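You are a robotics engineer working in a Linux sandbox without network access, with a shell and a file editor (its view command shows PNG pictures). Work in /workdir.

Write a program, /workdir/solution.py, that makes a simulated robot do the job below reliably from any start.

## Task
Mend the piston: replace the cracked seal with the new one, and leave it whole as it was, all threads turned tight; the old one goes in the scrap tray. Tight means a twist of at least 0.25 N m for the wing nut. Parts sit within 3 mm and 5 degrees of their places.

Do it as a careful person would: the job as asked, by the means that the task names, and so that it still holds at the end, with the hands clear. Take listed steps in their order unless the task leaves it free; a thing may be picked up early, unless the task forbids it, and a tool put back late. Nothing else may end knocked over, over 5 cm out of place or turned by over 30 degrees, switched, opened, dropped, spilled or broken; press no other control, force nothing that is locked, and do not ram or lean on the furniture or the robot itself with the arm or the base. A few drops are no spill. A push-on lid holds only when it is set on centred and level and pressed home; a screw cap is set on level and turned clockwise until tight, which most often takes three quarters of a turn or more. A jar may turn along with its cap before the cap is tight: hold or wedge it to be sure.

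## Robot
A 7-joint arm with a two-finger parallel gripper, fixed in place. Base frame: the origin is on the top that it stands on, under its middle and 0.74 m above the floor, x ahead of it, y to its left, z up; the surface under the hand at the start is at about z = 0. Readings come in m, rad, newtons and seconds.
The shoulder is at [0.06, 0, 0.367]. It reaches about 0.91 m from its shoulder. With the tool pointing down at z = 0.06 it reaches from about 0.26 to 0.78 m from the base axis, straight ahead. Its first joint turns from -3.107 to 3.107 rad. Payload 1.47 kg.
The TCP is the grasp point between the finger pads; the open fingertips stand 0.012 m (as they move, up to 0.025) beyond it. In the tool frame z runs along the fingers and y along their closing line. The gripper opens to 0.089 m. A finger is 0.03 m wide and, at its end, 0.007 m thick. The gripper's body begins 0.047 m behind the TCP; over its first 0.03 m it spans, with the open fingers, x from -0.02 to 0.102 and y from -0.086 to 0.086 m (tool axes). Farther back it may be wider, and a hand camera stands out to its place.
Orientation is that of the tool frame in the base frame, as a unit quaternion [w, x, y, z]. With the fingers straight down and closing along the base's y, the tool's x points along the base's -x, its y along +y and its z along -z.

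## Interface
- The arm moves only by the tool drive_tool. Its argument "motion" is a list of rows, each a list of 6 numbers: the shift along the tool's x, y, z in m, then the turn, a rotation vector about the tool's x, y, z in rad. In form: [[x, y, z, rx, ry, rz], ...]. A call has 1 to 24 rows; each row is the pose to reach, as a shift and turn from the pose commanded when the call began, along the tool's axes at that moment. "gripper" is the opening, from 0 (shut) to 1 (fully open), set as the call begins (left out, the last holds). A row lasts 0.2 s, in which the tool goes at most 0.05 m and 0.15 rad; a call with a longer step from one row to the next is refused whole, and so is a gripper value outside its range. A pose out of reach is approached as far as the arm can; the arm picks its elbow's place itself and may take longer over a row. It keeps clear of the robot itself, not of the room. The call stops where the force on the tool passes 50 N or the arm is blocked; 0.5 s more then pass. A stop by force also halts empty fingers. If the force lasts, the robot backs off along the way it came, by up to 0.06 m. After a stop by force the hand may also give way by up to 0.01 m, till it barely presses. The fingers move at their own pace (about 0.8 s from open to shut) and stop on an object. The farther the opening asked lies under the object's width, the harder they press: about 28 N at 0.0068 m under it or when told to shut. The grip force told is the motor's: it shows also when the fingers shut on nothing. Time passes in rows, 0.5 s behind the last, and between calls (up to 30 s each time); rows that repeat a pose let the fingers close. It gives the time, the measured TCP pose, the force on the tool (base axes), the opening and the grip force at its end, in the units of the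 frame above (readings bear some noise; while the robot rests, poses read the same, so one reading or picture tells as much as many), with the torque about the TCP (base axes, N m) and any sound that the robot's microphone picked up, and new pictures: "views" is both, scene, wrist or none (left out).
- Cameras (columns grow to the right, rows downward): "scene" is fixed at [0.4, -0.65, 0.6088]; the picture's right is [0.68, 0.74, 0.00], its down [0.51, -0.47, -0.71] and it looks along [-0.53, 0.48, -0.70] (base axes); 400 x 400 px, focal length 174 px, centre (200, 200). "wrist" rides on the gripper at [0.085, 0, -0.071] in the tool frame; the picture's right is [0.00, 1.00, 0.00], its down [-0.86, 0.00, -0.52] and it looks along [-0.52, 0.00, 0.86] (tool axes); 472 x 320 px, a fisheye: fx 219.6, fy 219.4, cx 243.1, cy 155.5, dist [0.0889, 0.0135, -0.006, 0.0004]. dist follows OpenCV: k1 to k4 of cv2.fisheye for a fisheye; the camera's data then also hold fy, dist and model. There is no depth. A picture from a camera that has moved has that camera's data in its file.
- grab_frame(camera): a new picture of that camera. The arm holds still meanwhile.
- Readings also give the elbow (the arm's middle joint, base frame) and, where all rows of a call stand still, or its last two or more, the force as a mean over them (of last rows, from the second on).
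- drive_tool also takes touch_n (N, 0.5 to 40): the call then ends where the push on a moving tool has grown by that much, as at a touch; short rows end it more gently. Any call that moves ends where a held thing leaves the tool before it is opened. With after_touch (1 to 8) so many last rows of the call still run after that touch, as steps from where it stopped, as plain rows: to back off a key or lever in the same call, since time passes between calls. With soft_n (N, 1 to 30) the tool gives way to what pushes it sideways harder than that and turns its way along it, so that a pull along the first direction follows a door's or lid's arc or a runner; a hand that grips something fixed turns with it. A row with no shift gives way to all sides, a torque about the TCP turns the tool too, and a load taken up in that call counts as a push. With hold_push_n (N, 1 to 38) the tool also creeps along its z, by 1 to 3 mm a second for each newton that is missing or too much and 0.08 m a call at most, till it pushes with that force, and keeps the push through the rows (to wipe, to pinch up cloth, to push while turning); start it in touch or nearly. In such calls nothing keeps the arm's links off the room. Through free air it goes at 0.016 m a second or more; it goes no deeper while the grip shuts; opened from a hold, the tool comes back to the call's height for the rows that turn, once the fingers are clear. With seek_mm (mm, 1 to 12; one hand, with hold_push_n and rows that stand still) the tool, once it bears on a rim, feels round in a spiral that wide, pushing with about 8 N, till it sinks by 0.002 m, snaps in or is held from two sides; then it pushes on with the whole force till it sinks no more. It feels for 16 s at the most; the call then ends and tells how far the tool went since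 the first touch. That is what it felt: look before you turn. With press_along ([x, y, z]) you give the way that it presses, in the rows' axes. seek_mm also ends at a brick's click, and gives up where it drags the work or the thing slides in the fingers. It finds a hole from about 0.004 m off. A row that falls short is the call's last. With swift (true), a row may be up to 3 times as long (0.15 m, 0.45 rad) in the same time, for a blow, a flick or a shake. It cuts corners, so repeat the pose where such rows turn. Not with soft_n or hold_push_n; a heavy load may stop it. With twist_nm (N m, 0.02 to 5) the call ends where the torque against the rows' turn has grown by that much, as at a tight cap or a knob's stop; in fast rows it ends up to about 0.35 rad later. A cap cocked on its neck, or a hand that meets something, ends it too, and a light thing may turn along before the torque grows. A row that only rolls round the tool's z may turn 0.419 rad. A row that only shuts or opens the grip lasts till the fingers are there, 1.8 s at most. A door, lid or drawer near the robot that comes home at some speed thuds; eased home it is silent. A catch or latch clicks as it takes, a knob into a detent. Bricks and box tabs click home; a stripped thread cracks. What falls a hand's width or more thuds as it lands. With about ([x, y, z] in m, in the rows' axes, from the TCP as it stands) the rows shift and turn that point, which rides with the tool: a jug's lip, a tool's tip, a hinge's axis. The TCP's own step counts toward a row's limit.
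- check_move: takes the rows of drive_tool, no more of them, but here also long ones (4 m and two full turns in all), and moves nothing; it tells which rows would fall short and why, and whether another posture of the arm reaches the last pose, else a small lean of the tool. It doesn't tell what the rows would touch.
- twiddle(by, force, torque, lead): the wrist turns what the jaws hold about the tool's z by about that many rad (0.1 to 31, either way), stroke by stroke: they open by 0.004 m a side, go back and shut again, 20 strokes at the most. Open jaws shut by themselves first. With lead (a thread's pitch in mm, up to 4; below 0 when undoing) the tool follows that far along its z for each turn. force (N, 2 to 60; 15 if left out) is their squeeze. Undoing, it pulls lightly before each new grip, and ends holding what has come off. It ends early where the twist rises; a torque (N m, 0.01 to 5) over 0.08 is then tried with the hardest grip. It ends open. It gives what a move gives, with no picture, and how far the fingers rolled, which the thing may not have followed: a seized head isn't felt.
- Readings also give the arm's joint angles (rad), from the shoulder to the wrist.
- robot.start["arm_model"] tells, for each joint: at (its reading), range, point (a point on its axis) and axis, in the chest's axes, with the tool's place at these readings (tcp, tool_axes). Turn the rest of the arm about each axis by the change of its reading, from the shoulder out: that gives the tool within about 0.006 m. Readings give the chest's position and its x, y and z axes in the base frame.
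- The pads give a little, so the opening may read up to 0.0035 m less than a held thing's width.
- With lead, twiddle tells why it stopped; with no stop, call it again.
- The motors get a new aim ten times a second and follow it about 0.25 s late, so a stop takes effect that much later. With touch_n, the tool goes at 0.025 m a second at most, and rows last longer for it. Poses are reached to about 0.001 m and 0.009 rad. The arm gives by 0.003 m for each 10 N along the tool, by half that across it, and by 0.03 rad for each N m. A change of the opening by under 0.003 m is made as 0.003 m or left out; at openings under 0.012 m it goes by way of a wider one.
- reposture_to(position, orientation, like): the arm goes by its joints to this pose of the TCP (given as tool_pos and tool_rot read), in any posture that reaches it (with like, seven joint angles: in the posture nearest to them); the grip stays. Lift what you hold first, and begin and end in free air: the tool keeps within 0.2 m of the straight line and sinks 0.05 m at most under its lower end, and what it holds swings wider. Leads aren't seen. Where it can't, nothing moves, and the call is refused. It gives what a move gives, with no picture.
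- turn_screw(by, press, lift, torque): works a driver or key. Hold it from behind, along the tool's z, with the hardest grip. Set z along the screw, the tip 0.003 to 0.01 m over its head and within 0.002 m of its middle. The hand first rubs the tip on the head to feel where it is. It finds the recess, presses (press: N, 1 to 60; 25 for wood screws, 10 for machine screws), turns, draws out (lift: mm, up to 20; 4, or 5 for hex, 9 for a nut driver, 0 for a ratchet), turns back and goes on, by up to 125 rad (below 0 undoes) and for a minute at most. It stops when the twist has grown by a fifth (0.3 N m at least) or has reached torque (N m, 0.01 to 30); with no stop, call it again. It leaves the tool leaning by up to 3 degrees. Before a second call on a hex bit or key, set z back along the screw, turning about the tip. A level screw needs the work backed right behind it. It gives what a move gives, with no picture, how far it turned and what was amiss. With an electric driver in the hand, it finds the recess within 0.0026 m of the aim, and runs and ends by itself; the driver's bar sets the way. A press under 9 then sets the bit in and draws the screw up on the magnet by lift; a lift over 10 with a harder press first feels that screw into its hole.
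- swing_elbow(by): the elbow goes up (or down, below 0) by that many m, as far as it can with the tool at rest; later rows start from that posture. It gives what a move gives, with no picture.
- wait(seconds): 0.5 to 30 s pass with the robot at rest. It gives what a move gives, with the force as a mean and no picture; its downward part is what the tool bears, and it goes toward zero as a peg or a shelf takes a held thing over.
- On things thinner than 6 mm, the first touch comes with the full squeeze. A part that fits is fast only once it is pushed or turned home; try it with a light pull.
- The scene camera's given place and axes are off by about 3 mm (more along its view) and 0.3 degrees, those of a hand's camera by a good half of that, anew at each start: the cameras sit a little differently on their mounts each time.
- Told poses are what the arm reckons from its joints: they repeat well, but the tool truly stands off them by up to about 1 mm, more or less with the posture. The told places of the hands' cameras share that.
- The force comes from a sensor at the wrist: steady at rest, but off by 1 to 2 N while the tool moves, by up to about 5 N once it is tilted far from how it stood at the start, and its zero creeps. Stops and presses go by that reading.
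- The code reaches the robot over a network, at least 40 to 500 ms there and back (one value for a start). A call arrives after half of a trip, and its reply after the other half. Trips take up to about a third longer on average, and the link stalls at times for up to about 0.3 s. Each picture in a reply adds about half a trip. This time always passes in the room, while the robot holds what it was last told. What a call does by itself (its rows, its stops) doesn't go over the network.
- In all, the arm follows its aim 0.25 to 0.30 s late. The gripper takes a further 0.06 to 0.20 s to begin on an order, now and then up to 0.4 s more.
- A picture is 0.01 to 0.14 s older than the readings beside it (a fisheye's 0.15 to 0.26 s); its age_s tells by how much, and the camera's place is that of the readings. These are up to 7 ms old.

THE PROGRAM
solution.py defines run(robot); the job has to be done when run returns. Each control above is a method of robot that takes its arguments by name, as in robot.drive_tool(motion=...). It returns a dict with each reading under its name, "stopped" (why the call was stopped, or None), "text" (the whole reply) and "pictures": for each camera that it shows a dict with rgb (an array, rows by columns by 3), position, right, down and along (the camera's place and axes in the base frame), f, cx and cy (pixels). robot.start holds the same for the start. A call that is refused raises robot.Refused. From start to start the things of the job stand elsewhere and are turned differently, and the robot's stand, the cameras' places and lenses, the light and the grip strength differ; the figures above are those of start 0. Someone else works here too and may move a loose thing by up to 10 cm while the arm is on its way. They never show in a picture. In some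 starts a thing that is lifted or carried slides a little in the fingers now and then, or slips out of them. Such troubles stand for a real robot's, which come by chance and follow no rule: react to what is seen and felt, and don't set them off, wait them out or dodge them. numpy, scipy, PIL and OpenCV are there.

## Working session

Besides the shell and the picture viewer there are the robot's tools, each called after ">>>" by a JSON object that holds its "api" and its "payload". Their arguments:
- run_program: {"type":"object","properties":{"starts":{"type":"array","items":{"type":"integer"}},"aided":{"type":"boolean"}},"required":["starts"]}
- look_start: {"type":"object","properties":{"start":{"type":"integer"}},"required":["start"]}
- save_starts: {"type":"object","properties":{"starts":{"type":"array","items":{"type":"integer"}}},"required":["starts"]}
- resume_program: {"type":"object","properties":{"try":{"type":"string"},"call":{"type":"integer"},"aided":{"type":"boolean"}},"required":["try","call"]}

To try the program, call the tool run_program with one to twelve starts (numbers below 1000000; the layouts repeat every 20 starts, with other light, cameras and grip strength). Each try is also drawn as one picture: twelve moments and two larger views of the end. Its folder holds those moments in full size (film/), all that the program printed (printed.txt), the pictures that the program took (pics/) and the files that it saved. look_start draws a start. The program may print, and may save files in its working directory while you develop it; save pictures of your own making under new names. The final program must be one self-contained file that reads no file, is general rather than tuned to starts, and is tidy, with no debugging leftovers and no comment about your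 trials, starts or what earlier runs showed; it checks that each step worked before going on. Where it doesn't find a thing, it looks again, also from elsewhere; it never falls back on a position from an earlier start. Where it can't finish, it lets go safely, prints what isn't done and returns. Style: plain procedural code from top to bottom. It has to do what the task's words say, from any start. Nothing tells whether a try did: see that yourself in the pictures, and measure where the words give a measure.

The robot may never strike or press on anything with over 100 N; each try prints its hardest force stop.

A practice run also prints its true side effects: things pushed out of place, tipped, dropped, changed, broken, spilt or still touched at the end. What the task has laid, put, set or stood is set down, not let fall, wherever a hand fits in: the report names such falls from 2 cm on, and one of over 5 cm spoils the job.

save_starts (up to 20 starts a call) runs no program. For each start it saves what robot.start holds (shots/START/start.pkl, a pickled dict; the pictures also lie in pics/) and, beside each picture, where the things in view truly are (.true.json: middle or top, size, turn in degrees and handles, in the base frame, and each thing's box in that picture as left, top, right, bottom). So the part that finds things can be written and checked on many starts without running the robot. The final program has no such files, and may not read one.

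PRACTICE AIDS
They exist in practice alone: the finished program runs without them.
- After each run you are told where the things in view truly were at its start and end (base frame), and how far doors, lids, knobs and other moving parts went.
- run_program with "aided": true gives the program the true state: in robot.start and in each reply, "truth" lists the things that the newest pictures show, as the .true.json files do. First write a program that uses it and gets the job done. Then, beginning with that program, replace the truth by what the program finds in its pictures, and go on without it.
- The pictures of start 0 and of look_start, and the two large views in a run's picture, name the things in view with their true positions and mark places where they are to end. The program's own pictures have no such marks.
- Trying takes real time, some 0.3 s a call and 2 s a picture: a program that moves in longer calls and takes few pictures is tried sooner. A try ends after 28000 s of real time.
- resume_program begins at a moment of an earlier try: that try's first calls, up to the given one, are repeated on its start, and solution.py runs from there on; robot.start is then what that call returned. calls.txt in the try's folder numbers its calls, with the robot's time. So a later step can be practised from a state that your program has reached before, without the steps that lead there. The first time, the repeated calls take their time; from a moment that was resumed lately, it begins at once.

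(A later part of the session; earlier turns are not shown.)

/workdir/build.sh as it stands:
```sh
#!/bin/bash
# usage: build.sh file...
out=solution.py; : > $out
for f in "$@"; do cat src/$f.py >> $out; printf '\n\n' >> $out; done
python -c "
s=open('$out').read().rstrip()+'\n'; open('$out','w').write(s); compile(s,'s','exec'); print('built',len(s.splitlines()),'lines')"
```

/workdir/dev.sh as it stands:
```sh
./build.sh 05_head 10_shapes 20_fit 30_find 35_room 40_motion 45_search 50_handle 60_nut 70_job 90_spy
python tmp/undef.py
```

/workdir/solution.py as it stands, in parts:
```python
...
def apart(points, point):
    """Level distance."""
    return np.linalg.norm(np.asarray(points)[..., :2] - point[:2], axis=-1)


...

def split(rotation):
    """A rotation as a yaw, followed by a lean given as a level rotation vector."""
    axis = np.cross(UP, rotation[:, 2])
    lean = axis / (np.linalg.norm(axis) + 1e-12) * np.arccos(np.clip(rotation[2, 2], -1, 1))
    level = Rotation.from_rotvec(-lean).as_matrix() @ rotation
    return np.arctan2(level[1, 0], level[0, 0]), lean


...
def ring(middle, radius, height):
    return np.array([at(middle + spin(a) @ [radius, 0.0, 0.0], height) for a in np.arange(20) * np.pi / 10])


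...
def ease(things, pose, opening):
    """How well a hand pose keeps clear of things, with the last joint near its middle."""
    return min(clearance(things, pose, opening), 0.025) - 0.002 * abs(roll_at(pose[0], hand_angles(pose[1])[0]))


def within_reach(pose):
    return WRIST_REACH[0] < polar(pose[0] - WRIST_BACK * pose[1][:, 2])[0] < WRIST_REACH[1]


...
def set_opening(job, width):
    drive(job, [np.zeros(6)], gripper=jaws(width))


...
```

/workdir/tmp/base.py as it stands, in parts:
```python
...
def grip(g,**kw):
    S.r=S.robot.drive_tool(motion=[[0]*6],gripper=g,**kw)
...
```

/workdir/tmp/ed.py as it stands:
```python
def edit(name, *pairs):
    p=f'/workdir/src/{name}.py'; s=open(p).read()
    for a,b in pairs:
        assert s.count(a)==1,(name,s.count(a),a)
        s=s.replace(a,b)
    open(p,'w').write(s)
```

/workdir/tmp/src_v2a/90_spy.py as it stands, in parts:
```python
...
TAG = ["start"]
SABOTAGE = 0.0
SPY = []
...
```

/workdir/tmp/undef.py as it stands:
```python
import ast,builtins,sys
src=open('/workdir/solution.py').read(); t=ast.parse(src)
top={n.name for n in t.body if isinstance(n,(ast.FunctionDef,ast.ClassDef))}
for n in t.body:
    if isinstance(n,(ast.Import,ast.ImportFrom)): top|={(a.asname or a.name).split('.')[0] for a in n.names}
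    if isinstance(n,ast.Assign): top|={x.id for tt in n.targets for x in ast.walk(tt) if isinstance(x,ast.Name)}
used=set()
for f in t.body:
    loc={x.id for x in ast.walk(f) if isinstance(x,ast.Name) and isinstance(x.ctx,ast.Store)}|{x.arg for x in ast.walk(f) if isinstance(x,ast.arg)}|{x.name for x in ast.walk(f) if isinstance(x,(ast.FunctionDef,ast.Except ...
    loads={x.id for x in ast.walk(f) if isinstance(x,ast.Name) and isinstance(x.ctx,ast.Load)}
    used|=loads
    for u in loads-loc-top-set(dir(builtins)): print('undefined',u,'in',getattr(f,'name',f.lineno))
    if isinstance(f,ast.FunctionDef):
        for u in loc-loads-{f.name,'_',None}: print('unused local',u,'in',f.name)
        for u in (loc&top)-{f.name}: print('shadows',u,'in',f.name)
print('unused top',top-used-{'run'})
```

```bash
cd /workdir && cat src/40_motion.py src/45_search.py
```

```text
# ---------------------------------------------------------------- moving the arm

def hand(job):
    return pose_of(job.reading)


def drive(job, rows, **options):
    """Run the rows; returns whether they ran to their end."""
    job.reading = job.robot.drive_tool(motion=np.array(rows, float).tolist(), **options)
    if "left the tool" in (job.reading["stopped"] or ""):
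        raise Setback("the part slipped out of the fingers")
    return not job.reading["stopped"] and "out of reach" not in job.reading["text"]


def move(job, pose, step=0.035, **options):
    """Go straight to the pose, rolling the way that the last joint allows; returns whether nothing stopped the hand."""
    yaw_end, lean_end = hand_angles(pose[1])
    while True:
        here, rotation = hand(job)
        yaw, lean = hand_angles(rotation)
        joint = job.reading["joint angles"][6]
        roll = joint + wrap(roll_at(here, yaw) - joint)
        turn = wrap(polar(pose[0])[1] - polar(here)[1]) - (roll_at(pose[0], yaw_end) - roll)
        count = int(max(np.linalg.norm(pose[0] - here) / step, (abs(turn) + np.linalg.norm(lean_end - lean)) / 0.14)) + 1
        rows = []
        for t in np.arange(1, min(count, 21) + 1) / count:
            reached = hand_rotation(yaw + t * turn, lean + t * (lean_end - lean))
            rows.append(np.r_[t * (pose[0] - here) @ rotation, Rotation.from_matrix(rotation.T @ reached).as_rotvec()])
        if not drive(job, rows, **options):
            return False
        if count <= 21:
            return True


def go(job, pose, **options):
    """A move through free air, which nothing should stop."""
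    if not move(job, pose, **options) and np.linalg.norm(hand(job)[0] - pose[0]) > 0.01:
        raise Setback("the hand did not get where it was sent")


def shift(job, offset, step=0.03, **options):
    """Shift the hand along a straight line without turning it; returns whether nothing stopped it."""
    count = int(np.ceil(np.linalg.norm(offset) / step))
    row = np.r_[np.asarray(offset) @ hand(job)[1] / max(count, 1), 0.0, 0.0, 0.0]
    return all(drive(job, np.outer(np.arange(1, min(count - done, 24) + 1), row), **options)
               for done in range(0, count, 24))


def rise(job, z):
    if hand(job)[0][2] < z - 0.002:
        shift(job, (z - hand(job)[0][2]) * UP)


def jaws(width):
    """The gripper's setting for an opening."""
    return float(np.clip(width / FULL_OPENING, 0.0, 1.0))


def set_opening(job, width):
    drive(job, [np.zeros(6)], gripper=jaws(width))


def reposture(job, pose):
    """Go to the pose with the elbow up and the arm in one plane."""
    x, y, z, w = Rotation.from_matrix(pose[1]).as_quat()
    like = [polar(pose[0])[1], 0.0, 0.0, 2.3, 0.0, 0.9, roll_at(pose[0], hand_angles(pose[1])[0])]
    try:
        job.reading = job.robot.reposture_to(position=pose[0].tolist(), orientation=[w, x, y, z],
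                                             like=[float(angle) for angle in like])
    except job.robot.Refused:
        go(job, pose)


def travel(job, pose, **options):
    """Go up, across above whatever is in the way, and down to the pose, feeling the way where there is little room.

    An elbow that has wandered is put back on the way.
    """
    tall = tall_things(job)
    if pose[0][2] < HIGH_Z and (apart(tall, pose[0]) < 0.17).any():
        options["touch_n"] = 5
    in_the_way = any((apart(tall, point) < 0.05).any() for point in np.linspace(hand(job)[0], pose[0], 15))
    height = max(HIGH_Z if in_the_way else CARRY_Z, pose[0][2])
    rise(job, min(height, HIGH_Z))
    joints = job.reading["joint angles"]
    if abs(joints[2]) > 0.5 or abs(joints[4]) > 0.9:
        rise(job, HIGH_Z)
        reposture(job, hover(hand(job)[0], np.clip(joints[6], -2.0, 2.0), HIGH_Z))
    if pose[0][2] < height:
        above = (at(pose[0], height), pose[1])
        if not move(job, above, **options) and apart(hand(job)[0], pose[0]) > 0.04:
            raise Setback("the hand met something on its way")
        if clearance(obstacles(job), pose, FULL_OPENING) < 0.01:
            options["touch_n"] = 5
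    go(job, pose, **options)


def look(job):
    """A wrist picture, taken at rest."""
    drive(job, [np.zeros(6)], views="wrist")
    return make_view(job.reading["pictures"]["wrist"], job.reading, job.bracket)


def hover(point, roll, z=CARRY_Z):
    return at(point, z), hand_rotation(roll_at(point, roll), lean_at(point))


def look_from(job, poses):
    views = []
    for pose in poses:
        travel(job, pose, gripper=1.0)
        views.append(look(job))
    return views


def survey_pose(bearing, distance):
    """High over the table, with the camera looking nearly straight down."""
    point = at(SHOULDER + distance * np.array([np.cos(bearing), np.sin(bearing)]), SURVEY_Z)
    return point, hand_rotation(np.pi + bearing, outward_lean(point, 0.43))


def survey(job, bearing):
    """Pictures from five places around this bearing; the grip stays as it is."""
    views = []
    for offset, distance in ((-0.36, 0.47), (-0.18, 0.38), (0.0, 0.53), (0.36, 0.47), (0.18, 0.38)):
        travel(job, survey_pose(bearing + offset, distance))
        views.append(look(job))
    return views
# ---------------------------------------------------------------- looking for things

def find_piston(job):
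    """Find the piston from above; close pictures from four sides then give its place and the camera's true mount."""
    first = polar(hand(job)[0])[1]
    rise(job, SURVEY_Z)
    reposture(job, survey_pose(first, 0.42))
    for bearing in first + np.array([0.0, 0.7, -0.7, 1.4, -1.4]):
        views = survey(job, bearing)
        pose = spot_piston(views, job.mount, views[2].place)
        if pose is None:
            continue
        go(job, hover(pose[0], -2.2, HIGH_Z))
        views = look_from(job, [hover(pose[0], roll, z) for roll, z in ((-2.2, 0.21), (-0.75, 0.185), (0.75, 0.21), (2.2, 0.185))])
        mount = job.mount
        for _ in range(3):
            pose, mount, match = fit(whole_piston(), pose, views, mount, [0.005, 0.005, 0, 0, 0, 0.1] + [0.002] * 3 + [0.003] * 3,
                                     reaches=WIDE_SEARCH)
        note("stack", pose[0], np.degrees(split(pose[1])[0]), mount, match)
        if match > 0.24:
            job.rod, job.rod_yaw, job.mount, job.least_match = pose[0], yaw_of(pose), mount, 0.72 * match
            turned = [(job.rod, spin(yaw)) for yaw in np.arange(0, np.pi, 0.05)]
            job.block = best_fit(make_rim(BLOCK_HALF, BLOCK_TOP), turned, views, mount, 0.0, [0, 0, 0, 0, 0, 0.1])[0]
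            note("block", np.degrees(split(job.block[1])[0]))
            for part in (job.parts.nut, job.parts.weight, job.parts.spreader, job.parts.old_seal):
                part.pose = (at(job.rod, part.seat), pose[1])
            return
    raise Setback("the piston is not to be seen")


def survey_table(job, offset=0.0):
    """Look over the table round the piston: note where the tray is and what is covered, and return the pictures."""
    for turn in (0.0, 0.5, -0.5):
        views = survey(job, polar(job.rod)[1] + offset + turn)
        tray = spot_tray(views, job.mount, job.rod)
        if tray is not None:
            job.tray, grid = tray, clutter_grid(job)
            job.covered = layer(views, bareness, grid + 0.005 * UP, job.mount) < 0.27
            job.covered &= (apart(grid, job.rod) > 0.075) & ~in_tray(job, grid, 0.02)
            uncover(job)
            return views
    raise Setback("the scrap tray is not to be seen")


def see_on_rod(job, part):
    """Look at the rod from two sides; returns whether the part is on it, and notes how high."""
    roll = 0.9 if job.reading["joint angles"][6] > 0 else -0.9
    views = look_from(job, [hover(job.rod, roll), hover(job.rod, -roll)])
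    places = [at(job.rod, z) for z in np.arange(part.seat, ROD_TOP + 0.001, 0.002)]
    if not recognise(job, part, part.stances[:1], places, views, 0.0, 0.002):
        return False
    part.pose[0][:2] = job.rod[:2]
    return True


def see_at(job, part, spot):
    """Look closely at a spot from two sides, if there is room to; returns whether the part lies there, and notes how."""
    part.pose = None
    things, away = obstacles(job), np.arctan2(*(job.rod - spot)[1::-1])
    poses = [hover(spot, roll) for roll in sorted(np.clip(roll_at(spot, away + np.array([-0.7, 0.7])), -2.6, 2.6))]
    if min(clearance(things, pose, FULL_OPENING) for pose in poses) < 0.01:
        return False
    places = [at(spot, z) for z in ([0.003, BLOCK_TOP] if apart(spot, job.rod) < 0.055 else [0.003])]
    beside_others = any(other.pose is not None and apart(other.pose[0], spot) < 0.04 for other in vars(job.parts).values())
    # Shadows and the tray's corners can pass for the valve weight, and bits of round parts for the nut.
    strictness = 1.4 if part is job.parts.weight or part is job.parts.nut and beside_others else 1.0
    views = look_from(job, poses)
    found = recognise(job, part, part.stances, places, views, 0.018, 0.004, strictness=strictness)
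    if not found and (beside_others or apart(spot, job.rod) < 0.1 or in_tray(job, spot, 0.035)):
        found = recognise(job, part, part.leanings, places[:1], views, 0.015, 0.006, strictness=1.4)
    if found:
        if part.pose[0][2] < 0.002:
            part.pose[0][2] = 0.0
        uncover(job)
    return found


def open_to_arm(job, spot):
    """Whether the arm can get over the spot without reaching across something tall."""
    distance, bearing = polar(spot)
    line = np.linspace(SHOULDER + (spot[:2] - SHOULDER) * min(1.0, 0.35 / distance), spot[:2], 12)
    tall = tall_things(job)
    return (0.2 < distance < 0.8 and abs(wrap(bearing - polar(job.rod)[1])) < 1.3
            and all((apart(tall, point) > 0.04).all() for point in line))


def find_on_table(job, part):
    """Search the table for a part, from farther round if need be; places where other parts lie are tried last."""
    part.pose = None
    others = [other for other in vars(job.parts).values() if other.pose is not None]
    taken, tried = [other.pose[0] for other in others], []
    for offset in (0.0, 0.5, -0.5):
        spots = part_spots(part, survey_table(job, offset), job.mount, job.rod)
        spots.sort(key=lambda spot: (apart(taken, spot) < 0.02).any())
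        for spot in spots + [other.pose[0] for other in others if not on_rod(job, other)]:
            if open_to_arm(job, spot) and all(apart(spot, other) > 0.008 for other in tried):
                tried.append(spot)
                with suppress(Setback):
                    if see_at(job, part, spot):
                        return
    raise Setback(f"the {part.name} is not to be seen")
```

```bash
cd /workdir && cat src/50_handle.py
```

```text
# ---------------------------------------------------------------- holding a part

def holds(job, part):
    return abs(job.reading["opening"] - part.held_width) < 0.004


def grip_pose(stance, point, yaw, width, pitch=0.0, aside=0.0):
    """The hand's pose for a grip, pitched about the closing line and set aside across it if asked."""
    rotation = hand_rotation(yaw, pitch * spin(yaw)[:, 1])
    tips = point + (stance.tips + 0.015 * abs(np.sin(pitch))) * UP + aside * spin(yaw)[:, 0]
    return tips - tip_reach(width) * rotation[:, 2], rotation


def choose_grip(job, part):
    """The best grip: its pose, width and room, and whether it is the plain, upright one that the rod needs."""
    stance, spot, yaw = part.stance, part.pose[0], yaw_of(part.pose)
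    ways, leanings = [(0.0, stance.width, 0.0)], [(0.0, 0.0)]
    if not on_rod(job, part):
        leanings = [(pitch, aside) for pitch in (0.0, 0.2, -0.2) for aside in (0.0, 0.006, -0.006)]
        if stance is job.parts.nut.stances[0]:
            ways += [(0.35, stance.width, 0.004), (-0.35, stance.width, 0.004), (np.pi / 2, WING_SPAN, 0.004)]
    things, grips = obstacles(job, part, piston=not on_rod(job, part)), []
    for (skew, width, awkward), (pitch, aside) in product(ways, leanings):
        for turn in yaws_for(spot, yaw + skew, np.pi if (stance.period or 0) >= np.pi else None):
            pose = grip_pose(stance, spot, turn, width, pitch, aside)
            trouble = awkward + 0.01 * abs(pitch) + 0.6 * abs(aside)
            room = clearance(things, pose, width + 0.02)
            merit = ease(things, pose, width + 0.02) - trouble + 0.03 * (trouble == 0 and room > 0.002)
            grips.append(SimpleNamespace(pose=pose, width=width, room=room, plain=trouble == 0, merit=merit))
    best = max(grips, key=lambda grip: (on_rod(job, part) or within_reach(grip.pose), grip.merit))
    note("grip", part.name, best.room, best.width, best.plain, np.degrees(hand_angles(best.pose[1])[1]).round() / 1000)
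    return best


def fit_in_hand(job, part, view, guess):
    """The held part's pose in the tool frame as the picture shows it: it can slide and swivel between the pads."""
    pose = fit(part.stance, compose(view.tool, guess), [view], job.mount, [0.003, 0.0002, 0.003, 0, 0.1, 0],
               axes=view.tool[1], reaches=WIDE_SEARCH)[0]
    return compose(invert(view.tool), pose)


def grasp(job, part, pose, width):
    """Come down to the pose, shut the fingers and note how the part lies in them."""
    if not move(job, pose, step=0.005, touch_n=5) and hand(job)[0][2] > pose[0][2] + 0.003:
        raise Setback(f"the fingers met something on the way to the {part.name}")
    set_opening(job, 0.0)
    part.held_width = width
    if not holds(job, part):
        raise Setback(f"the fingers did not close on the {part.name}")
    view = look(job)
    seen = fit(part.stance, part.pose, [view], job.mount, [0.001, 0.001, 0, 0, 0, 0.05 * bool(part.stance.period)])[0]
    part.in_hand = compose(invert(view.tool), seen)
    part.in_hand[0][1] = 0.0
    part.seen_in_hand = fit_in_hand(job, part, view, part.in_hand)


def check_grip(job, part):
    """Make sure that the part is still held, and follow it if it has slid."""
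    if not holds(job, part):
        raise Setback(f"the {part.name} slipped out of the fingers")
    seen = fit_in_hand(job, part, look(job), part.seen_in_hand)
    slide = compose(seen, invert(part.seen_in_hand))
    note("check", part.name, seen[0] - part.seen_in_hand[0], Rotation.from_matrix(slide[1]).as_rotvec())
    if np.linalg.norm(seen[0] - part.seen_in_hand[0]) > 0.001 or Rotation.from_matrix(slide[1]).magnitude() > 0.04:
        part.in_hand, part.seen_in_hand = compose(slide, part.in_hand), seen


def held_pose(job, part):
    return compose(hand(job), part.in_hand)


def hand_for(part, point, yaw):
    """The hand's pose that holds the part at this point and yaw, as level as the reach allows."""
    return compose((point, Rotation.from_rotvec(lean_at(point)).as_matrix() @ spin(yaw)), invert(part.in_hand))


def yaw_in_hand(part):
    return split(np.diag([-1.0, 1.0, -1.0]) @ part.in_hand[1])[0]


def roomiest_yaw(job, part, point, yaws):
    """Of these yaws of the hand, the one with most room to set the held part at the point; returns the part's yaw."""
    things = obstacles(job, part, piston=apart(point, job.rod) > 0.003)
    return max(yaws + yaw_in_hand(part), key=lambda yaw: ease(things, hand_for(part, point, yaw), part.held_width + 0.012))


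def feel_down(job, part, z, step=0.0007, force=2.5):
    """Lower the held part to this height at most; returns whether it touched something."""
    touched = not shift(job, (z - held_pose(job, part)[0][2]) * UP, step=step, touch_n=force)
    if not holds(job, part):
        raise Setback(f"the {part.name} slipped out of the fingers")
    return touched


def let_go(job, part, point):
    """Leave the part at this point: open a little and rise clear."""
    part.pose, part.in_hand = (point, spin(yaw_of(held_pose(job, part)))), None
    set_opening(job, part.held_width + 0.012)
    shift(job, 0.03 * UP, step=0.01)


# ---------------------------------------------------------------- parts on the table

def set_down(job, part, point, yaw):
    """Set the held part down gently on what lies at this point."""
    travel(job, hand_for(part, point + 0.035 * UP, yaw))
    check_grip(job, part)
    near = point + (0.007 + 0.03 * np.linalg.norm(lean_at(point))) * UP
    if not move(job, hand_for(part, near, yaw), step=0.005, touch_n=4) and held_pose(job, part)[0][2] > near[2] + 0.003:
        raise Setback(f"the {part.name} could not be lowered to its place")
    if not feel_down(job, part, point[2] - 0.01):
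        raise Setback(f"the {part.name} met nothing to stand on")
    note("set down", part.name, held_pose(job, part)[0])
    let_go(job, part, at(held_pose(job, part)[0], point[2]))


def park(job, part):
    spot = free_spots(job, 0.29, 0.6)[0]
    set_down(job, part, spot, roomiest_yaw(job, part, spot, yaws_for(spot)))


def take_from_table(job, part, plan):
    """Take the part with the grip that plan gives, after a last look from just above; returns whether it is plain."""
    first = plan(job, part)
    travel(job, raised(first.pose, 0.05), gripper=jaws(first.width + 0.03))
    if not recognise(job, part, [part.stance], [part.pose[0]], [look(job)], 0.006, yaw=yaw_of(part.pose), strictness=0.8):
        raise Setback(f"the {part.name} is not where it was")
    grip, part.missed_at = plan(job, part), part.pose[0]
    approach = go if Rotation.from_matrix(first.pose[1].T @ grip.pose[1]).magnitude() < 0.3 else travel
    approach(job, raised(grip.pose, 0.028), gripper=jaws(grip.width + 0.02), touch_n=5)
    grasp(job, part, grip.pose, grip.width)
    part.missed_at = None
    rise(job, CARRY_Z)
    return grip.plain


def work_free(job, part):
    """Pinch a part that is hard to get at in whichever way there is room, and move it to a freer spot nearby."""
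    things, spot, opening = obstacles(job, part), part.pose[0], 2 * part.stance.radius + 0.012
    low = SimpleNamespace(tips=0.002)
    poses = [grip_pose(low, spot, yaw, 0.0, pitch) for yaw in yaws_for(spot) for pitch in (0, 0.25, -0.25, 0.5, -0.5)]
    pose = max(poses, key=lambda pose: (within_reach(pose), ease(things, pose, opening) - 0.05 * pose[1][2, 2]))

    def room_along(offset):
        return sum(min(clearance(things, (pose[0] + t * offset, pose[1]), opening), 0.02)
                   + min(apart(things, spot + t * offset).min(), 0.08) for t in (0.25, 0.5, 0.75, 1.0))

    offset, part.missed_at = max(ring(np.zeros(3), 0.05, 0.012), key=room_along), None
    note("drag", part.name, clearance(things, pose, opening), offset)
    travel(job, raised(pose, 0.035), gripper=jaws(opening))
    if not move(job, pose, step=0.005, touch_n=5):
        shift(job, 0.005 * UP)
    for width in np.arange(opening - 0.005, 0.012, -0.005):      # by steps, as a fingertip may ride up on the part
        set_opening(job, width)
        if job.reading["ft_force"][2] > 6:
            shift(job, 0.003 * UP)
        elif job.reading["gripper_force"] > 10:
            break
    shift(job, 0.012 * UP, step=0.004, touch_n=8)
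    shift(job, offset, step=0.005, touch_n=8)
    shift(job, (pose[0][2] - hand(job)[0][2]) * UP, step=0.0015, touch_n=2.5)
    set_opening(job, opening)
    spot = spot + hand(job)[0] - pose[0]
    if not see_at(job, part, spot):
        raise Setback(f"the {part.name} has rolled away")


def turning_poses(part, point, yaw):
    """The hand's poses for taking a fallen part and for leaving it turned up, or on its side if it was upside down."""
    share = np.radians(180 - part.stances[-2].tilt) / np.ptp(TURNING_PITCHES) if part.stance.tilt == 180 else 1.0
    return [grip_pose(part.stance, point, yaw, part.stance.width, share * pitch, -0.009) for pitch in TURNING_PITCHES]


def turning_grip(job, part):
    pose = turning_poses(part, part.pose[0], yaw_of(part.pose))[0]
    return SimpleNamespace(pose=pose, width=part.stance.width, plain=False)


def turning_room(things, part, point, yaw):
    """The room for turning up a fallen part that lies so; the joints allow it only with the hand pitched sideways."""
    if not (0.37 < polar(point)[0] < 0.51 and 1.1 < abs(roll_at(point, yaw)) < 2.3 and point[2] < 0.003):
        return -1.0
    return min(clearance(things, pose, part.stance.width + 0.02) for pose in turning_poses(part, point, yaw))


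def turn_up(job, part):
    """Take a fallen part with the hand pitched one way, set it down pitched the other way, and see how it settles."""
    take_from_table(job, part, turning_grip)
    spot, yaw = part.pose[0], yaw_of(part.pose)
    position, rotation = turning_poses(part, spot, yaw)[1]
    go(job, (at(position, 0.12), rotation))
    go(job, (at(position, 0.06), rotation), step=0.01, touch_n=4)
    if shift(job, -0.04 * UP, step=0.001, touch_n=2.5):
        raise Setback(f"the {part.name} met nothing to stand on")
    let_go(job, part, spot)
    go(job, (at(spot, CARRY_Z), hand_rotation(yaw)))
    if not see_at(job, part, spot):
        raise Setback(f"the {part.name} has rolled away")


def pick_up(job, part, upright=True):
    """Take the part from the table. From an awkward place it is first moved clear, and if it has fallen, turned up."""
    for _ in range(10):
        fallen_over = upright and part.stance.tilt > 0
        missed = part.missed_at is not None and apart(part.missed_at, part.pose[0]) < 0.02
        if missed or not part.stance.steady or choose_grip(job, part).room < 0.002:
            work_free(job, part)
            continue
        if fallen_over and turning_room(obstacles(job, part), part, part.pose[0], yaw_of(part.pose)) > 0.005:
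            turn_up(job, part)
            continue
        plain = take_from_table(job, part, choose_grip)
        if fallen_over:
            things, spots = obstacles(job), free_spots(job, 0.39, 0.49)[:150]
            places = [(spot, roll_at(spot, roll)) for spot in spots for roll in (-2.1, -1.7, -1.3, 1.3, 1.7, 2.1)]
            set_down(job, part, *max(places, key=lambda place: min(turning_room(things, part, *place), 0.035)))
        elif plain:
            return
        else:
            park(job, part)
    raise Setback(f"the {part.name} cannot be gripped upright")


def prise_loose(job, seal):
    """Tip a spreader that has jammed in a seal, by squeezing the seal's wall and the spreader's hub together."""
    things, spot, width = obstacles(job, seal), seal.pose[0], 0.041

    def astride(yaw):
        rotation = hand_rotation(yaw, 0.17 * spin(yaw)[:, 0])
        return spot - 0.0085 * spin(yaw)[:, 1] + 0.0155 * UP - tip_reach(width) * rotation[:, 2], rotation

    things = things[apart(things, spot) > seal.stance.radius]
    pose = max(map(astride, yaws_for(spot)), key=lambda pose: ease(things, pose, width + 0.014))
    travel(job, raised(pose, 0.03), gripper=jaws(width + 0.014))
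    go(job, pose, step=0.003, touch_n=4)
    set_opening(job, width - 0.007)
    set_opening(job, width + 0.014)
    shift(job, 0.03 * UP, step=0.01)


# ---------------------------------------------------------------- parts on the rod

def grasp_on_rod(job, part, pose):
    travel(job, (at(pose[0], max(pose[0][2] + 0.025, 0.15)), pose[1]), gripper=jaws(part.stance.width + 0.02))
    grasp(job, part, pose, part.stance.width)


def lift_off(job, part):
    """Take the part off the rod."""
    grasp_on_rod(job, part, choose_grip(job, part).pose)
    if not shift(job, (CARRY_Z - hand(job)[0][2]) * UP, step=0.005, touch_n=25):
        raise Setback(f"the {part.name} does not come off the rod")


def find_hole(job, part, yaw, depth):
    """Feel the held part onto the rod: its end is tapered, so the search circles the spot where the part sank lowest."""
    travel(job, hand_for(part, at(job.rod, ROD_TOP + 0.025), yaw))
    middle, lowest, misses, snug = job.rod, np.inf, 0, part is job.parts.new_seal
    for _ in range(24):
        spot = middle + spin(2.4 * misses) @ [0.0007 * np.sqrt(misses), 0.0, 0.0]
        go(job, hand_for(part, at(spot, ROD_TOP + 0.008), yaw), step=0.01)
        check_grip(job, part)
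        go(job, hand_for(part, at(spot, ROD_TOP + 0.003), yaw), step=0.003)
        feel_down(job, part, ROD_TOP - (0.013 if snug else 0.008), step=0.0005, force=14 if snug else 3)
        foot = held_pose(job, part)[0]
        note("probe", part.name, spot - job.rod, foot - job.rod, job.reading["ft_force"])
        if foot[2] < ROD_TOP - depth:
            return
        middle, lowest, misses = (foot, foot[2], 1) if foot[2] < lowest - 0.0005 else (middle, lowest, misses + 1)
    raise Setback(f"the {part.name} does not go onto the rod")


def slide_home(job, part, yaw):
    """Slide the held part down the rod until it is seated, and leave it there; the snug seal is pressed home."""
    move(job, hand_for(part, at(job.rod, part.seat + 0.004), yaw), step=0.002, touch_n=6)
    force = max(15 - job.reading["ft_force"][2], 5) if part is job.parts.new_seal else 3
    feel_down(job, part, part.seat - 0.006, force=force)
    note("seated", part.name, held_pose(job, part)[0] - job.rod, job.reading["ft_force"])
    let_go(job, part, at(job.rod, part.seat))
```

```bash
cd /workdir && cat src/60_nut.py src/70_job.py src/90_spy.py
```

```text
# ---------------------------------------------------------------- the wing nut

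def turn_nut(job, angle, step=0.14, **options):
    """Turn the held nut (anticlockwise if positive) and follow its thread; returns whether nothing stopped it."""
    count = int(np.ceil(abs(angle) / step))
    row = -angle / count * np.array([0, 0, PITCH / (2 * np.pi), 0, 0, 1.0])
    before = hand_angles(hand(job)[1])[0]
    done = all(drive(job, np.outer(np.arange(1, min(count - k, 24) + 1), row), **options) for k in range(0, count, 24))
    turned = angle if done else angle / 2 + wrap(hand_angles(hand(job)[1])[0] - before - angle / 2)
    nut = job.parts.nut
    nut.pose = (nut.pose[0] + turned / (2 * np.pi) * PITCH * UP, spin(turned) @ nut.pose[1])
    if not holds(job, nut):
        raise Setback("the wing nut slipped out of the fingers")
    return done


def regrip_nut(job, roll):
    """Take the nut on the rod by its hub, wings between the pads, with the last joint as near this roll as may be."""
    nut = job.parts.nut
    wanted = roll_at(job.rod, roll)
    pose = grip_pose(nut.stance, nut.pose[0], wanted + wrap(yaw_of(nut.pose) - wanted, np.pi), nut.stance.width)
    if np.linalg.norm(hand(job)[0] - pose[0]) > 0.01:
        travel(job, raised(pose, 0.025), gripper=jaws(SWING_OPENING))
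    else:
        set_opening(job, SWING_OPENING)
    go(job, pose, step=0.01)
    set_opening(job, 0.0)
    nut.held_width = nut.stance.width
    if not holds(job, nut):
        raise Setback("the fingers did not close on the wing nut")


def roll_now(job):
    return roll_at(job.rod, hand_angles(hand(job)[1])[0])


def nut_is_free(job):
    """A light pull tells whether the thread holds the nut; a free nut is set back on the rod's end."""
    free = shift(job, 0.005 * UP, step=0.0005, touch_n=4)
    if free:
        shift(job, -0.005 * UP, step=0.0007, touch_n=2.5)
    return free


def unscrew(job):
    """Turn the nut off the thread and leave it resting on the rod's end."""
    nut = job.parts.nut
    for _ in range(24):
        regrip_nut(job, STROKE_END - 0.6)
        turn_nut(job, roll_now(job) + STROKE_END)
        if nut.pose[0][2] > THREAD_START - PITCH / 2 and nut_is_free(job):
            set_opening(job, SWING_OPENING)
            shift(job, 0.03 * UP, step=0.01)
            if not recognise(job, nut, [nut.stance], [at(job.rod, THREAD_START)], [look(job)], 0.0):
                raise Setback("the wing nut does not rest on the rod's end")
            return
    raise Setback("the wing nut does not come off")


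def start_nut(job):
    """Set the held nut on the rod's end and give it its first turn."""
    nut = job.parts.nut
    yaw = roll_at(job.rod, -1.1) + yaw_in_hand(nut)
    find_hole(job, nut, yaw, 0.002)
    nut.pose, nut.in_hand = (at(job.rod, THREAD_START), spin(yaw)), None
    turn_nut(job, roll_now(job) - STROKE_END)


def screw_down(job):
    """Run the nut down its thread and tighten it."""
    nut = job.parts.nut
    for stroke in range(20):
        regrip_nut(job, 0.6 - STROKE_END)
        ran = turn_nut(job, roll_now(job) - STROKE_END, step=0.14 if nut.pose[0][2] > nut.seat + PITCH else 0.06, twist_nm=0.1)
        note("do up", nut.pose[0][2], job.reading["opening"], job.reading["moment"], job.reading["ft_force"], ran)
        if stroke == 1 and ran and nut_is_free(job):
            raise Setback("the wing nut has not taken the thread")
        if not ran and nut.pose[0][2] < nut.seat + 2 * PITCH:
            break
    twists = [0.0]
    while min(twists[-2:]) < TIGHT:
        if len(twists) > 200:
            raise Setback("the wing nut does not get tight")
        if roll_now(job) > 2.5:
            regrip_nut(job, 0.6 - STROKE_END)
        turn_nut(job, -0.08 if twists[-1] < 0.1 else -0.04 if twists[-1] < 0.3 else -0.015, step=0.02)
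        twists.append(job.reading["moment"][2])
    note("tight", np.round(twists, 2).tolist())
    set_opening(job, SWING_OPENING)
    rise(job, CARRY_Z)
# ---------------------------------------------------------------- the steps of the job

def seal_around(job, part):
    """The seal in which a part on the table lies, if any."""
    for seal in (job.parts.old_seal, job.parts.new_seal):
        if seal is not part and seal.pose is not None and not on_rod(job, seal) and apart(part.pose[0], seal.pose[0]) < 0.025:
            return seal
    return None


def take(job, part):
    """Get the part into the hand, from the rod or from the table; what lies in a seal is first laid aside."""
    if on_rod(job, part):
        if part is job.parts.nut:
            unscrew(job)
        return lift_off(job, part)
    for other in (job.parts.nut, job.parts.weight, job.parts.spreader):
        if seal_around(job, other) is part:
            persist(job, lay_aside, other)
    if part is job.parts.spreader and seal_around(job, part):
        prise_loose(job, seal_around(job, part))
    pick_up(job, part, upright=part is not job.parts.old_seal)


def lay_aside(job, part):
    if on_rod(job, part) or in_tray(job, part.pose[0], 0.0) or seal_around(job, part):
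        take(job, part)
        park(job, part)


def lies_in_tray(job, part):
    return part.pose[0][2] < TRAY_RIM / 2 and in_tray(job, part.pose[0], 0.006 - part.stance.radius)


def scrap(job, part):
    """Set the part down in the tray, which is looked at again on arrival, and see that it lies there."""
    survey_table(job)
    if not lies_in_tray(job, part):
        take(job, part)
        middle = at(job.tray[0], TRAY_FLOOR)
        yaw = roomiest_yaw(job, part, middle, yaws_for(middle, yaw_of(job.tray) + np.pi / 2, np.pi))
        travel(job, hand_for(part, middle + 0.06 * UP, yaw))
        rim = make_rim(TRAY_HALF, TRAY_RIM)
        match = best_fit(rim, [job.tray], [look(job)], job.mount, 0.004, [0.003, 0.003, 0, 0, 0, 0.03])[1]
        note("tray again", match)
        if match < 0.6 * job.least_match:
            raise Setback("the scrap tray is not where it was")
        set_down(job, part, middle, yaw)
    if not (see_at(job, part, part.pose[0]) and lies_in_tray(job, part)):
        raise Setback(f"the {part.name} is not in the scrap tray")


def fit_on(job, part):
    """Put the part on the rod and see that it is home; one that sits high or askew is gripped anew and pressed."""
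    period = part.stances[0].period
    if not on_rod(job, part):
        take(job, part)
        yaw = roomiest_yaw(job, part, at(job.rod, part.seat), yaws_for(job.rod, job.rod_yaw - yaw_in_hand(part), period))
        find_hole(job, part, yaw, 0.005)
        slide_home(job, part, yaw)
        job.last_roll = roll_now(job)
    for allowed in np.array([0.0012, 0.0018, 0.0025]) + (0.0 if part is job.parts.new_seal else 0.0015):
        if not see_on_rod(job, part):
            raise Setback(f"the {part.name} is not on the rod")
        askew = wrap(yaw_of(part.pose) - job.rod_yaw, period) if period else 0.0
        if part.pose[0][2] < part.seat + allowed and abs(askew) < 0.06:
            return
        job.last_roll -= np.copysign(np.pi / 2, job.last_roll)
        grasp_on_rod(job, part, grip_pose(part.stance, part.pose[0], roll_at(job.rod, job.last_roll), part.stance.width))
        slide_home(job, part, yaw_of(held_pose(job, part)) - askew)
    raise Setback(f"the {part.name} does not sit home")


def screw_on(job, nut):
    """Start the nut on the thread, run it down and tighten it, and see that it is down."""
    if on_rod(job, nut) and nut.pose[0][2] > THREAD_START + 0.0015:
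        lift_off(job, nut)
        park(job, nut)
    if not on_rod(job, nut):
        take(job, nut)
        start_nut(job)
    screw_down(job)
    if not see_on_rod(job, nut) or nut.pose[0][2] > nut.seat + 0.0025:
        raise Setback("the wing nut is not down on the valve weight")


def free_hand(job):
    """Get the hand empty and up: a part that is still held is set down on the table."""
    for part in vars(job.parts).values():
        if part.in_hand is not None and holds(job, part):
            if shift(job, max(CARRY_Z - hand(job)[0][2], 0.0) * UP, step=0.005, touch_n=25):
                with suppress(Setback):
                    survey_table(job)
                park(job, part)
        part.in_hand = None
    set_opening(job, max(job.reading["opening"] + 0.012, 0.036))
    rise(job, CARRY_Z)


def persist(job, step, part):
    """Do a step; after each setback the part is looked for anew."""
    for attempt in range(10):
        try:
            if attempt:
                free_hand(job)
                if not see_on_rod(job, part):
                    find_on_table(job, part)
            return step(job, part)
        except (Setback, job.robot.Refused) as setback:
            print(f"Setback: {setback}.")
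            note("SETBACK", setback)
    raise Failure(f"the {part.name} could not be handled")


def run(robot):
    start, parts = robot.start, make_parts()
    job = SimpleNamespace(robot=robot, reading=start, parts=parts, mount=np.zeros(6), covered=None, last_roll=0.0,
                          bracket=pose_of(start)[1] @ CAMERA_IN_HAND @ camera_axes(start["pictures"]["wrist"]))
    steps = [("take off the wing nut", lay_aside, parts.nut),
             ("take off the valve weight", lay_aside, parts.weight),
             ("take off the spreader", lay_aside, parts.spreader),
             ("put the cracked seal in the scrap tray", scrap, parts.old_seal),
             ("fit the new seal", fit_on, parts.new_seal),
             ("fit the spreader", fit_on, parts.spreader),
             ("fit the valve weight", fit_on, parts.weight),
             ("tighten the wing nut", screw_on, parts.nut),
             ("see that the cracked seal is still in the tray", scrap, parts.old_seal)]
    try:
        find_piston(job)
        find_on_table(job, parts.new_seal)
        while steps:
            note("=====", steps[0][1].__name__, steps[0][2].name, job)
            persist(job, *steps[0][1:])
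            steps.pop(0)
        travel(job, survey_pose(polar(job.rod)[1], 0.42))
        print("The piston is mended.")
    except (Setback, Failure, robot.Refused) as reason:
        print(f"Stopped, as {reason}. Not done: {'; '.join(step[0] for step in steps)}.")
        with suppress(Setback, robot.Refused):
            free_hand(job)
    with suppress(Setback, robot.Refused):
        rise(job, HIGH_Z)
import pickle, time, traceback, base64, zlib
LOG = open("log.txt", "w", buffering=1)
RECORD = []
TRUTH = {}
TAG = ["start"]
SABOTAGE = 0.4
SPY = []


def note(*items):
    def short(x):
        if isinstance(x, np.ndarray): return str(np.round(x * 1000, 1))
        if isinstance(x, float): return "%.4f" % x
        return str(x).replace("array", "")
    if items[0] == "=====":
        TAG[0] = items[1] + " " + items[2]; SPY[0].job = job = items[3]; items = items[:3]
    if items[0] in ("=====", "SETBACK") and SPY[0].job is not None:
        job = SPY[0].job
        state = {k: v for k, v in vars(job).items() if k not in ("robot", "reading", "parts")}
        state["parts"] = {k: dict(pose=p.pose, in_hand=p.in_hand, seen_in_hand=p.seen_in_hand, held_width=p.held_width, stance=[s is p.stance for s in p.stances + p.leanings].index(True)) for k, p in vars(job.parts).items()}
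        RECORD.append(("job", SPY[0].calls, dict(state=base64.b64encode(zlib.compress(pickle.dumps(state))).decode(), tag=TAG[0], why=items[0])))
    if items[0] == "stack": RECORD.append(("mount", 0, dict(mount=items[3], rod=items[1])))
    print(*[short(x) for x in items], file=LOG)


class Spy:
    def __init__(self, robot):
        self.robot, self.start, self.Refused, self.calls, self.job, self.dropped = robot, robot.start, robot.Refused, 0, None, set()
        self.rng = np.random.default_rng(int(np.asarray(robot.start["pictures"]["wrist"]["rgb"]).sum()) if robot.start.get("pictures") else 0)
        self.take(robot.start)
        SPY.append(self)

    def take(self, r):
        for t in r.get("truth", []):
            if "centre" in t:
                old = TRUTH.get(t["name"])
                TRUTH[t["name"]] = t
                if old and (np.abs(np.array(old["centre"]) - t["centre"]).max() > 0.0015 or abs(old["tilt"] - t["tilt"]) > 1):
                    inhand = (np.array(t["centre"]) - pose_of(r)[0]) @ pose_of(r)[1]
                    note("      truth", t["name"], t["centre"], t["yaw"], t["tilt"], inhand if np.linalg.norm(inhand) < 0.06 else "")
        if r.get("pictures"):
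            RECORD.append((TAG[0], self.calls, {k: v for k, v in r.items() if k != "arm_model"}))

    def drop(self, kw):
        job = self.job
        if not SABOTAGE or job is None or TAG[0] in self.dropped or len(kw.get("motion", [])) < 3: return None
        held = [p for p in vars(job.parts).values() if p.in_hand is not None]
        rows = np.array(kw["motion"])
        if not held or np.linalg.norm(rows[-1, :2]) < 0.06 or hand(job)[0][2] > 0.2: return None
        self.dropped.add(TAG[0])
        if self.rng.random() > SABOTAGE: return None
        k = int(self.rng.integers(0, len(rows) - 1))
        before = hand(job)
        if k: r = self.call("drive_tool", motion=rows[:k].tolist())
        if k and r["stopped"]: return r
        now = pose_of(r) if k else before
        rest = [compose(invert(now), compose(before, (row[:3], Rotation.from_rotvec(row[3:]).as_matrix()))) for row in rows[k:]]
        self.call("drive_tool", motion=[np.r_[p, Rotation.from_matrix(R).as_rotvec()].tolist() for p, R in rest], gripper=(held[0].held_width + 0.005) / FULL_OPENING)
        r = self.call("drive_tool", motion=[[0] * 6], gripper=0.0)
        note("SABOTAGE", held[0].name, k, len(rows))
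        return {**r, "stopped": "the held thing left the tool"}

    def call(self, name, **kw):
        r = getattr(self.robot, name)(**kw)
        self.calls += 1
        extra = [l for l in r["text"].split("\n") if l.split(":")[0] not in ('time_s', 'tool_pos', 'tool_rot', 'ft_force', 'moment', 'opening', 'gripper_force', 'joint angles', 'elbow', "joints allow a turn about the tool's z of", 'chest position', 'chest axes', 'mean force')]
        extra = " ".join(extra).replace("the force on the tool changed by as much as was asked; the commanded pose now lies on the row's line, as far along as the tool got", "TOUCH")
        if "tool_pos" in r:
            yaw, lean = hand_angles(pose_of(r)[1])
            print("   #%d" % self.calls, name[:5], r["time_s"], np.round(pose_of(r)[0] * 1000, 1), "y%.0f l%.0f" % (np.degrees(yaw), np.degrees(np.linalg.norm(lean))), r["opening"], r["ft_force"], r["moment"][2], extra[:200], file=LOG)
        self.take(r)
        return r

    def __getattr__(self, name):
        return lambda **kw: self.drop(kw) or self.call(name, **kw)


plain_run = run


def run(robot):
    try:
        plain_run(Spy(robot))
    except Exception:
        note(traceback.format_exc()); print(traceback.format_exc()[-200:])
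    note("cpu", time.process_time())
    pickle.dump(RECORD, open("record.pkl", "wb"))
```

```bash
cd /workdir && cat tmp/ed.py && cp -r src tmp/src_v2b && python - <<'EOF'
exec(open('tmp/ed.py').read())
edit('50_handle',
("""        leanings = [(pitch, aside) for pitch in (0.0, 0.2, -0.2) for aside in (0.0, 0.006, -0.006)]
""",
"""        leanings = list(product((0.0,) if part is job.parts.nut and stance.tilt else (0.0, 0.2, -0.2), (0.0, 0.006, -0.006)))
"""),
("""    pose = max(poses, key=lambda pose: (within_reach(pose), ease(things, pose, opening) - 0.05 * pose[1][2, 2]))

""",
"""
    def merit(pose):
        repeats = sum(apart(pose[0], other[0]) < 0.03 and angle_between(pose, other) < 0.4 for other in job.pinches)
        return within_reach(pose), -repeats, ease(things, pose, opening) - 0.05 * pose[1][2, 2]

"""),
("""    offset, part.missed_at = max(ring(np.zeros(3), 0.05, 0.012), key=room_along), None
""",
"""    pose = max(poses, key=merit)
    job.pinches.append(pose)
    offset, part.missed_at = max(ring(np.zeros(3), 0.05, 0.012), key=room_along), None
"""),
("""        set_opening(job, width)
        if job.reading["ft_force"][2] > 6:""",
"""        with suppress(Setback):
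            set_opening(job, width)
        if job.reading["ft_force"][2] > 6:"""),
("""    approach = go if Rotation.from_matrix(first.pose[1].T @ grip.pose[1]).magnitude() < 0.3 else travel
""",
"""    approach = go if angle_between(first.pose, grip.pose) < 0.3 else travel
"""),
("""    if np.linalg.norm(seen[0] - part.seen_in_hand[0]) > 0.001 or Rotation.from_matrix(slide[1]).magnitude() > 0.04:
""",
"""    if np.linalg.norm(seen[0] - part.seen_in_hand[0]) > 0.001 or angle_between(seen, part.seen_in_hand) > 0.04:
"""))
edit('05_head',
("""def split(rotation):""",
"""def angle_between(pose, other):
    return Rotation.from_matrix(pose[1].T @ other[1]).magnitude()


def split(rotation):"""))
edit('70_job',
("""mount=np.zeros(6), covered=None, last_roll=0.0,
""","""mount=np.zeros(6), covered=None, last_roll=0.0, pinches=[],
"""))
edit('90_spy',("SABOTAGE = 0.4","SABOTAGE = 0.0"))
EOF
./dev.sh; grep -n "SABOTAGE =" solution.py
```

```text
def edit(name, *pairs):
    p=f'/workdir/src/{name}.py'; s=open(p).read()
    for a,b in pairs:
        assert s.count(a)==1,(name,s.count(a),a)
        s=s.replace(a,b)
    open(p,'w').write(s)
built 1475 lines
unused local job in turning_grip
unused top set()
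1394:SABOTAGE = 0.0
```

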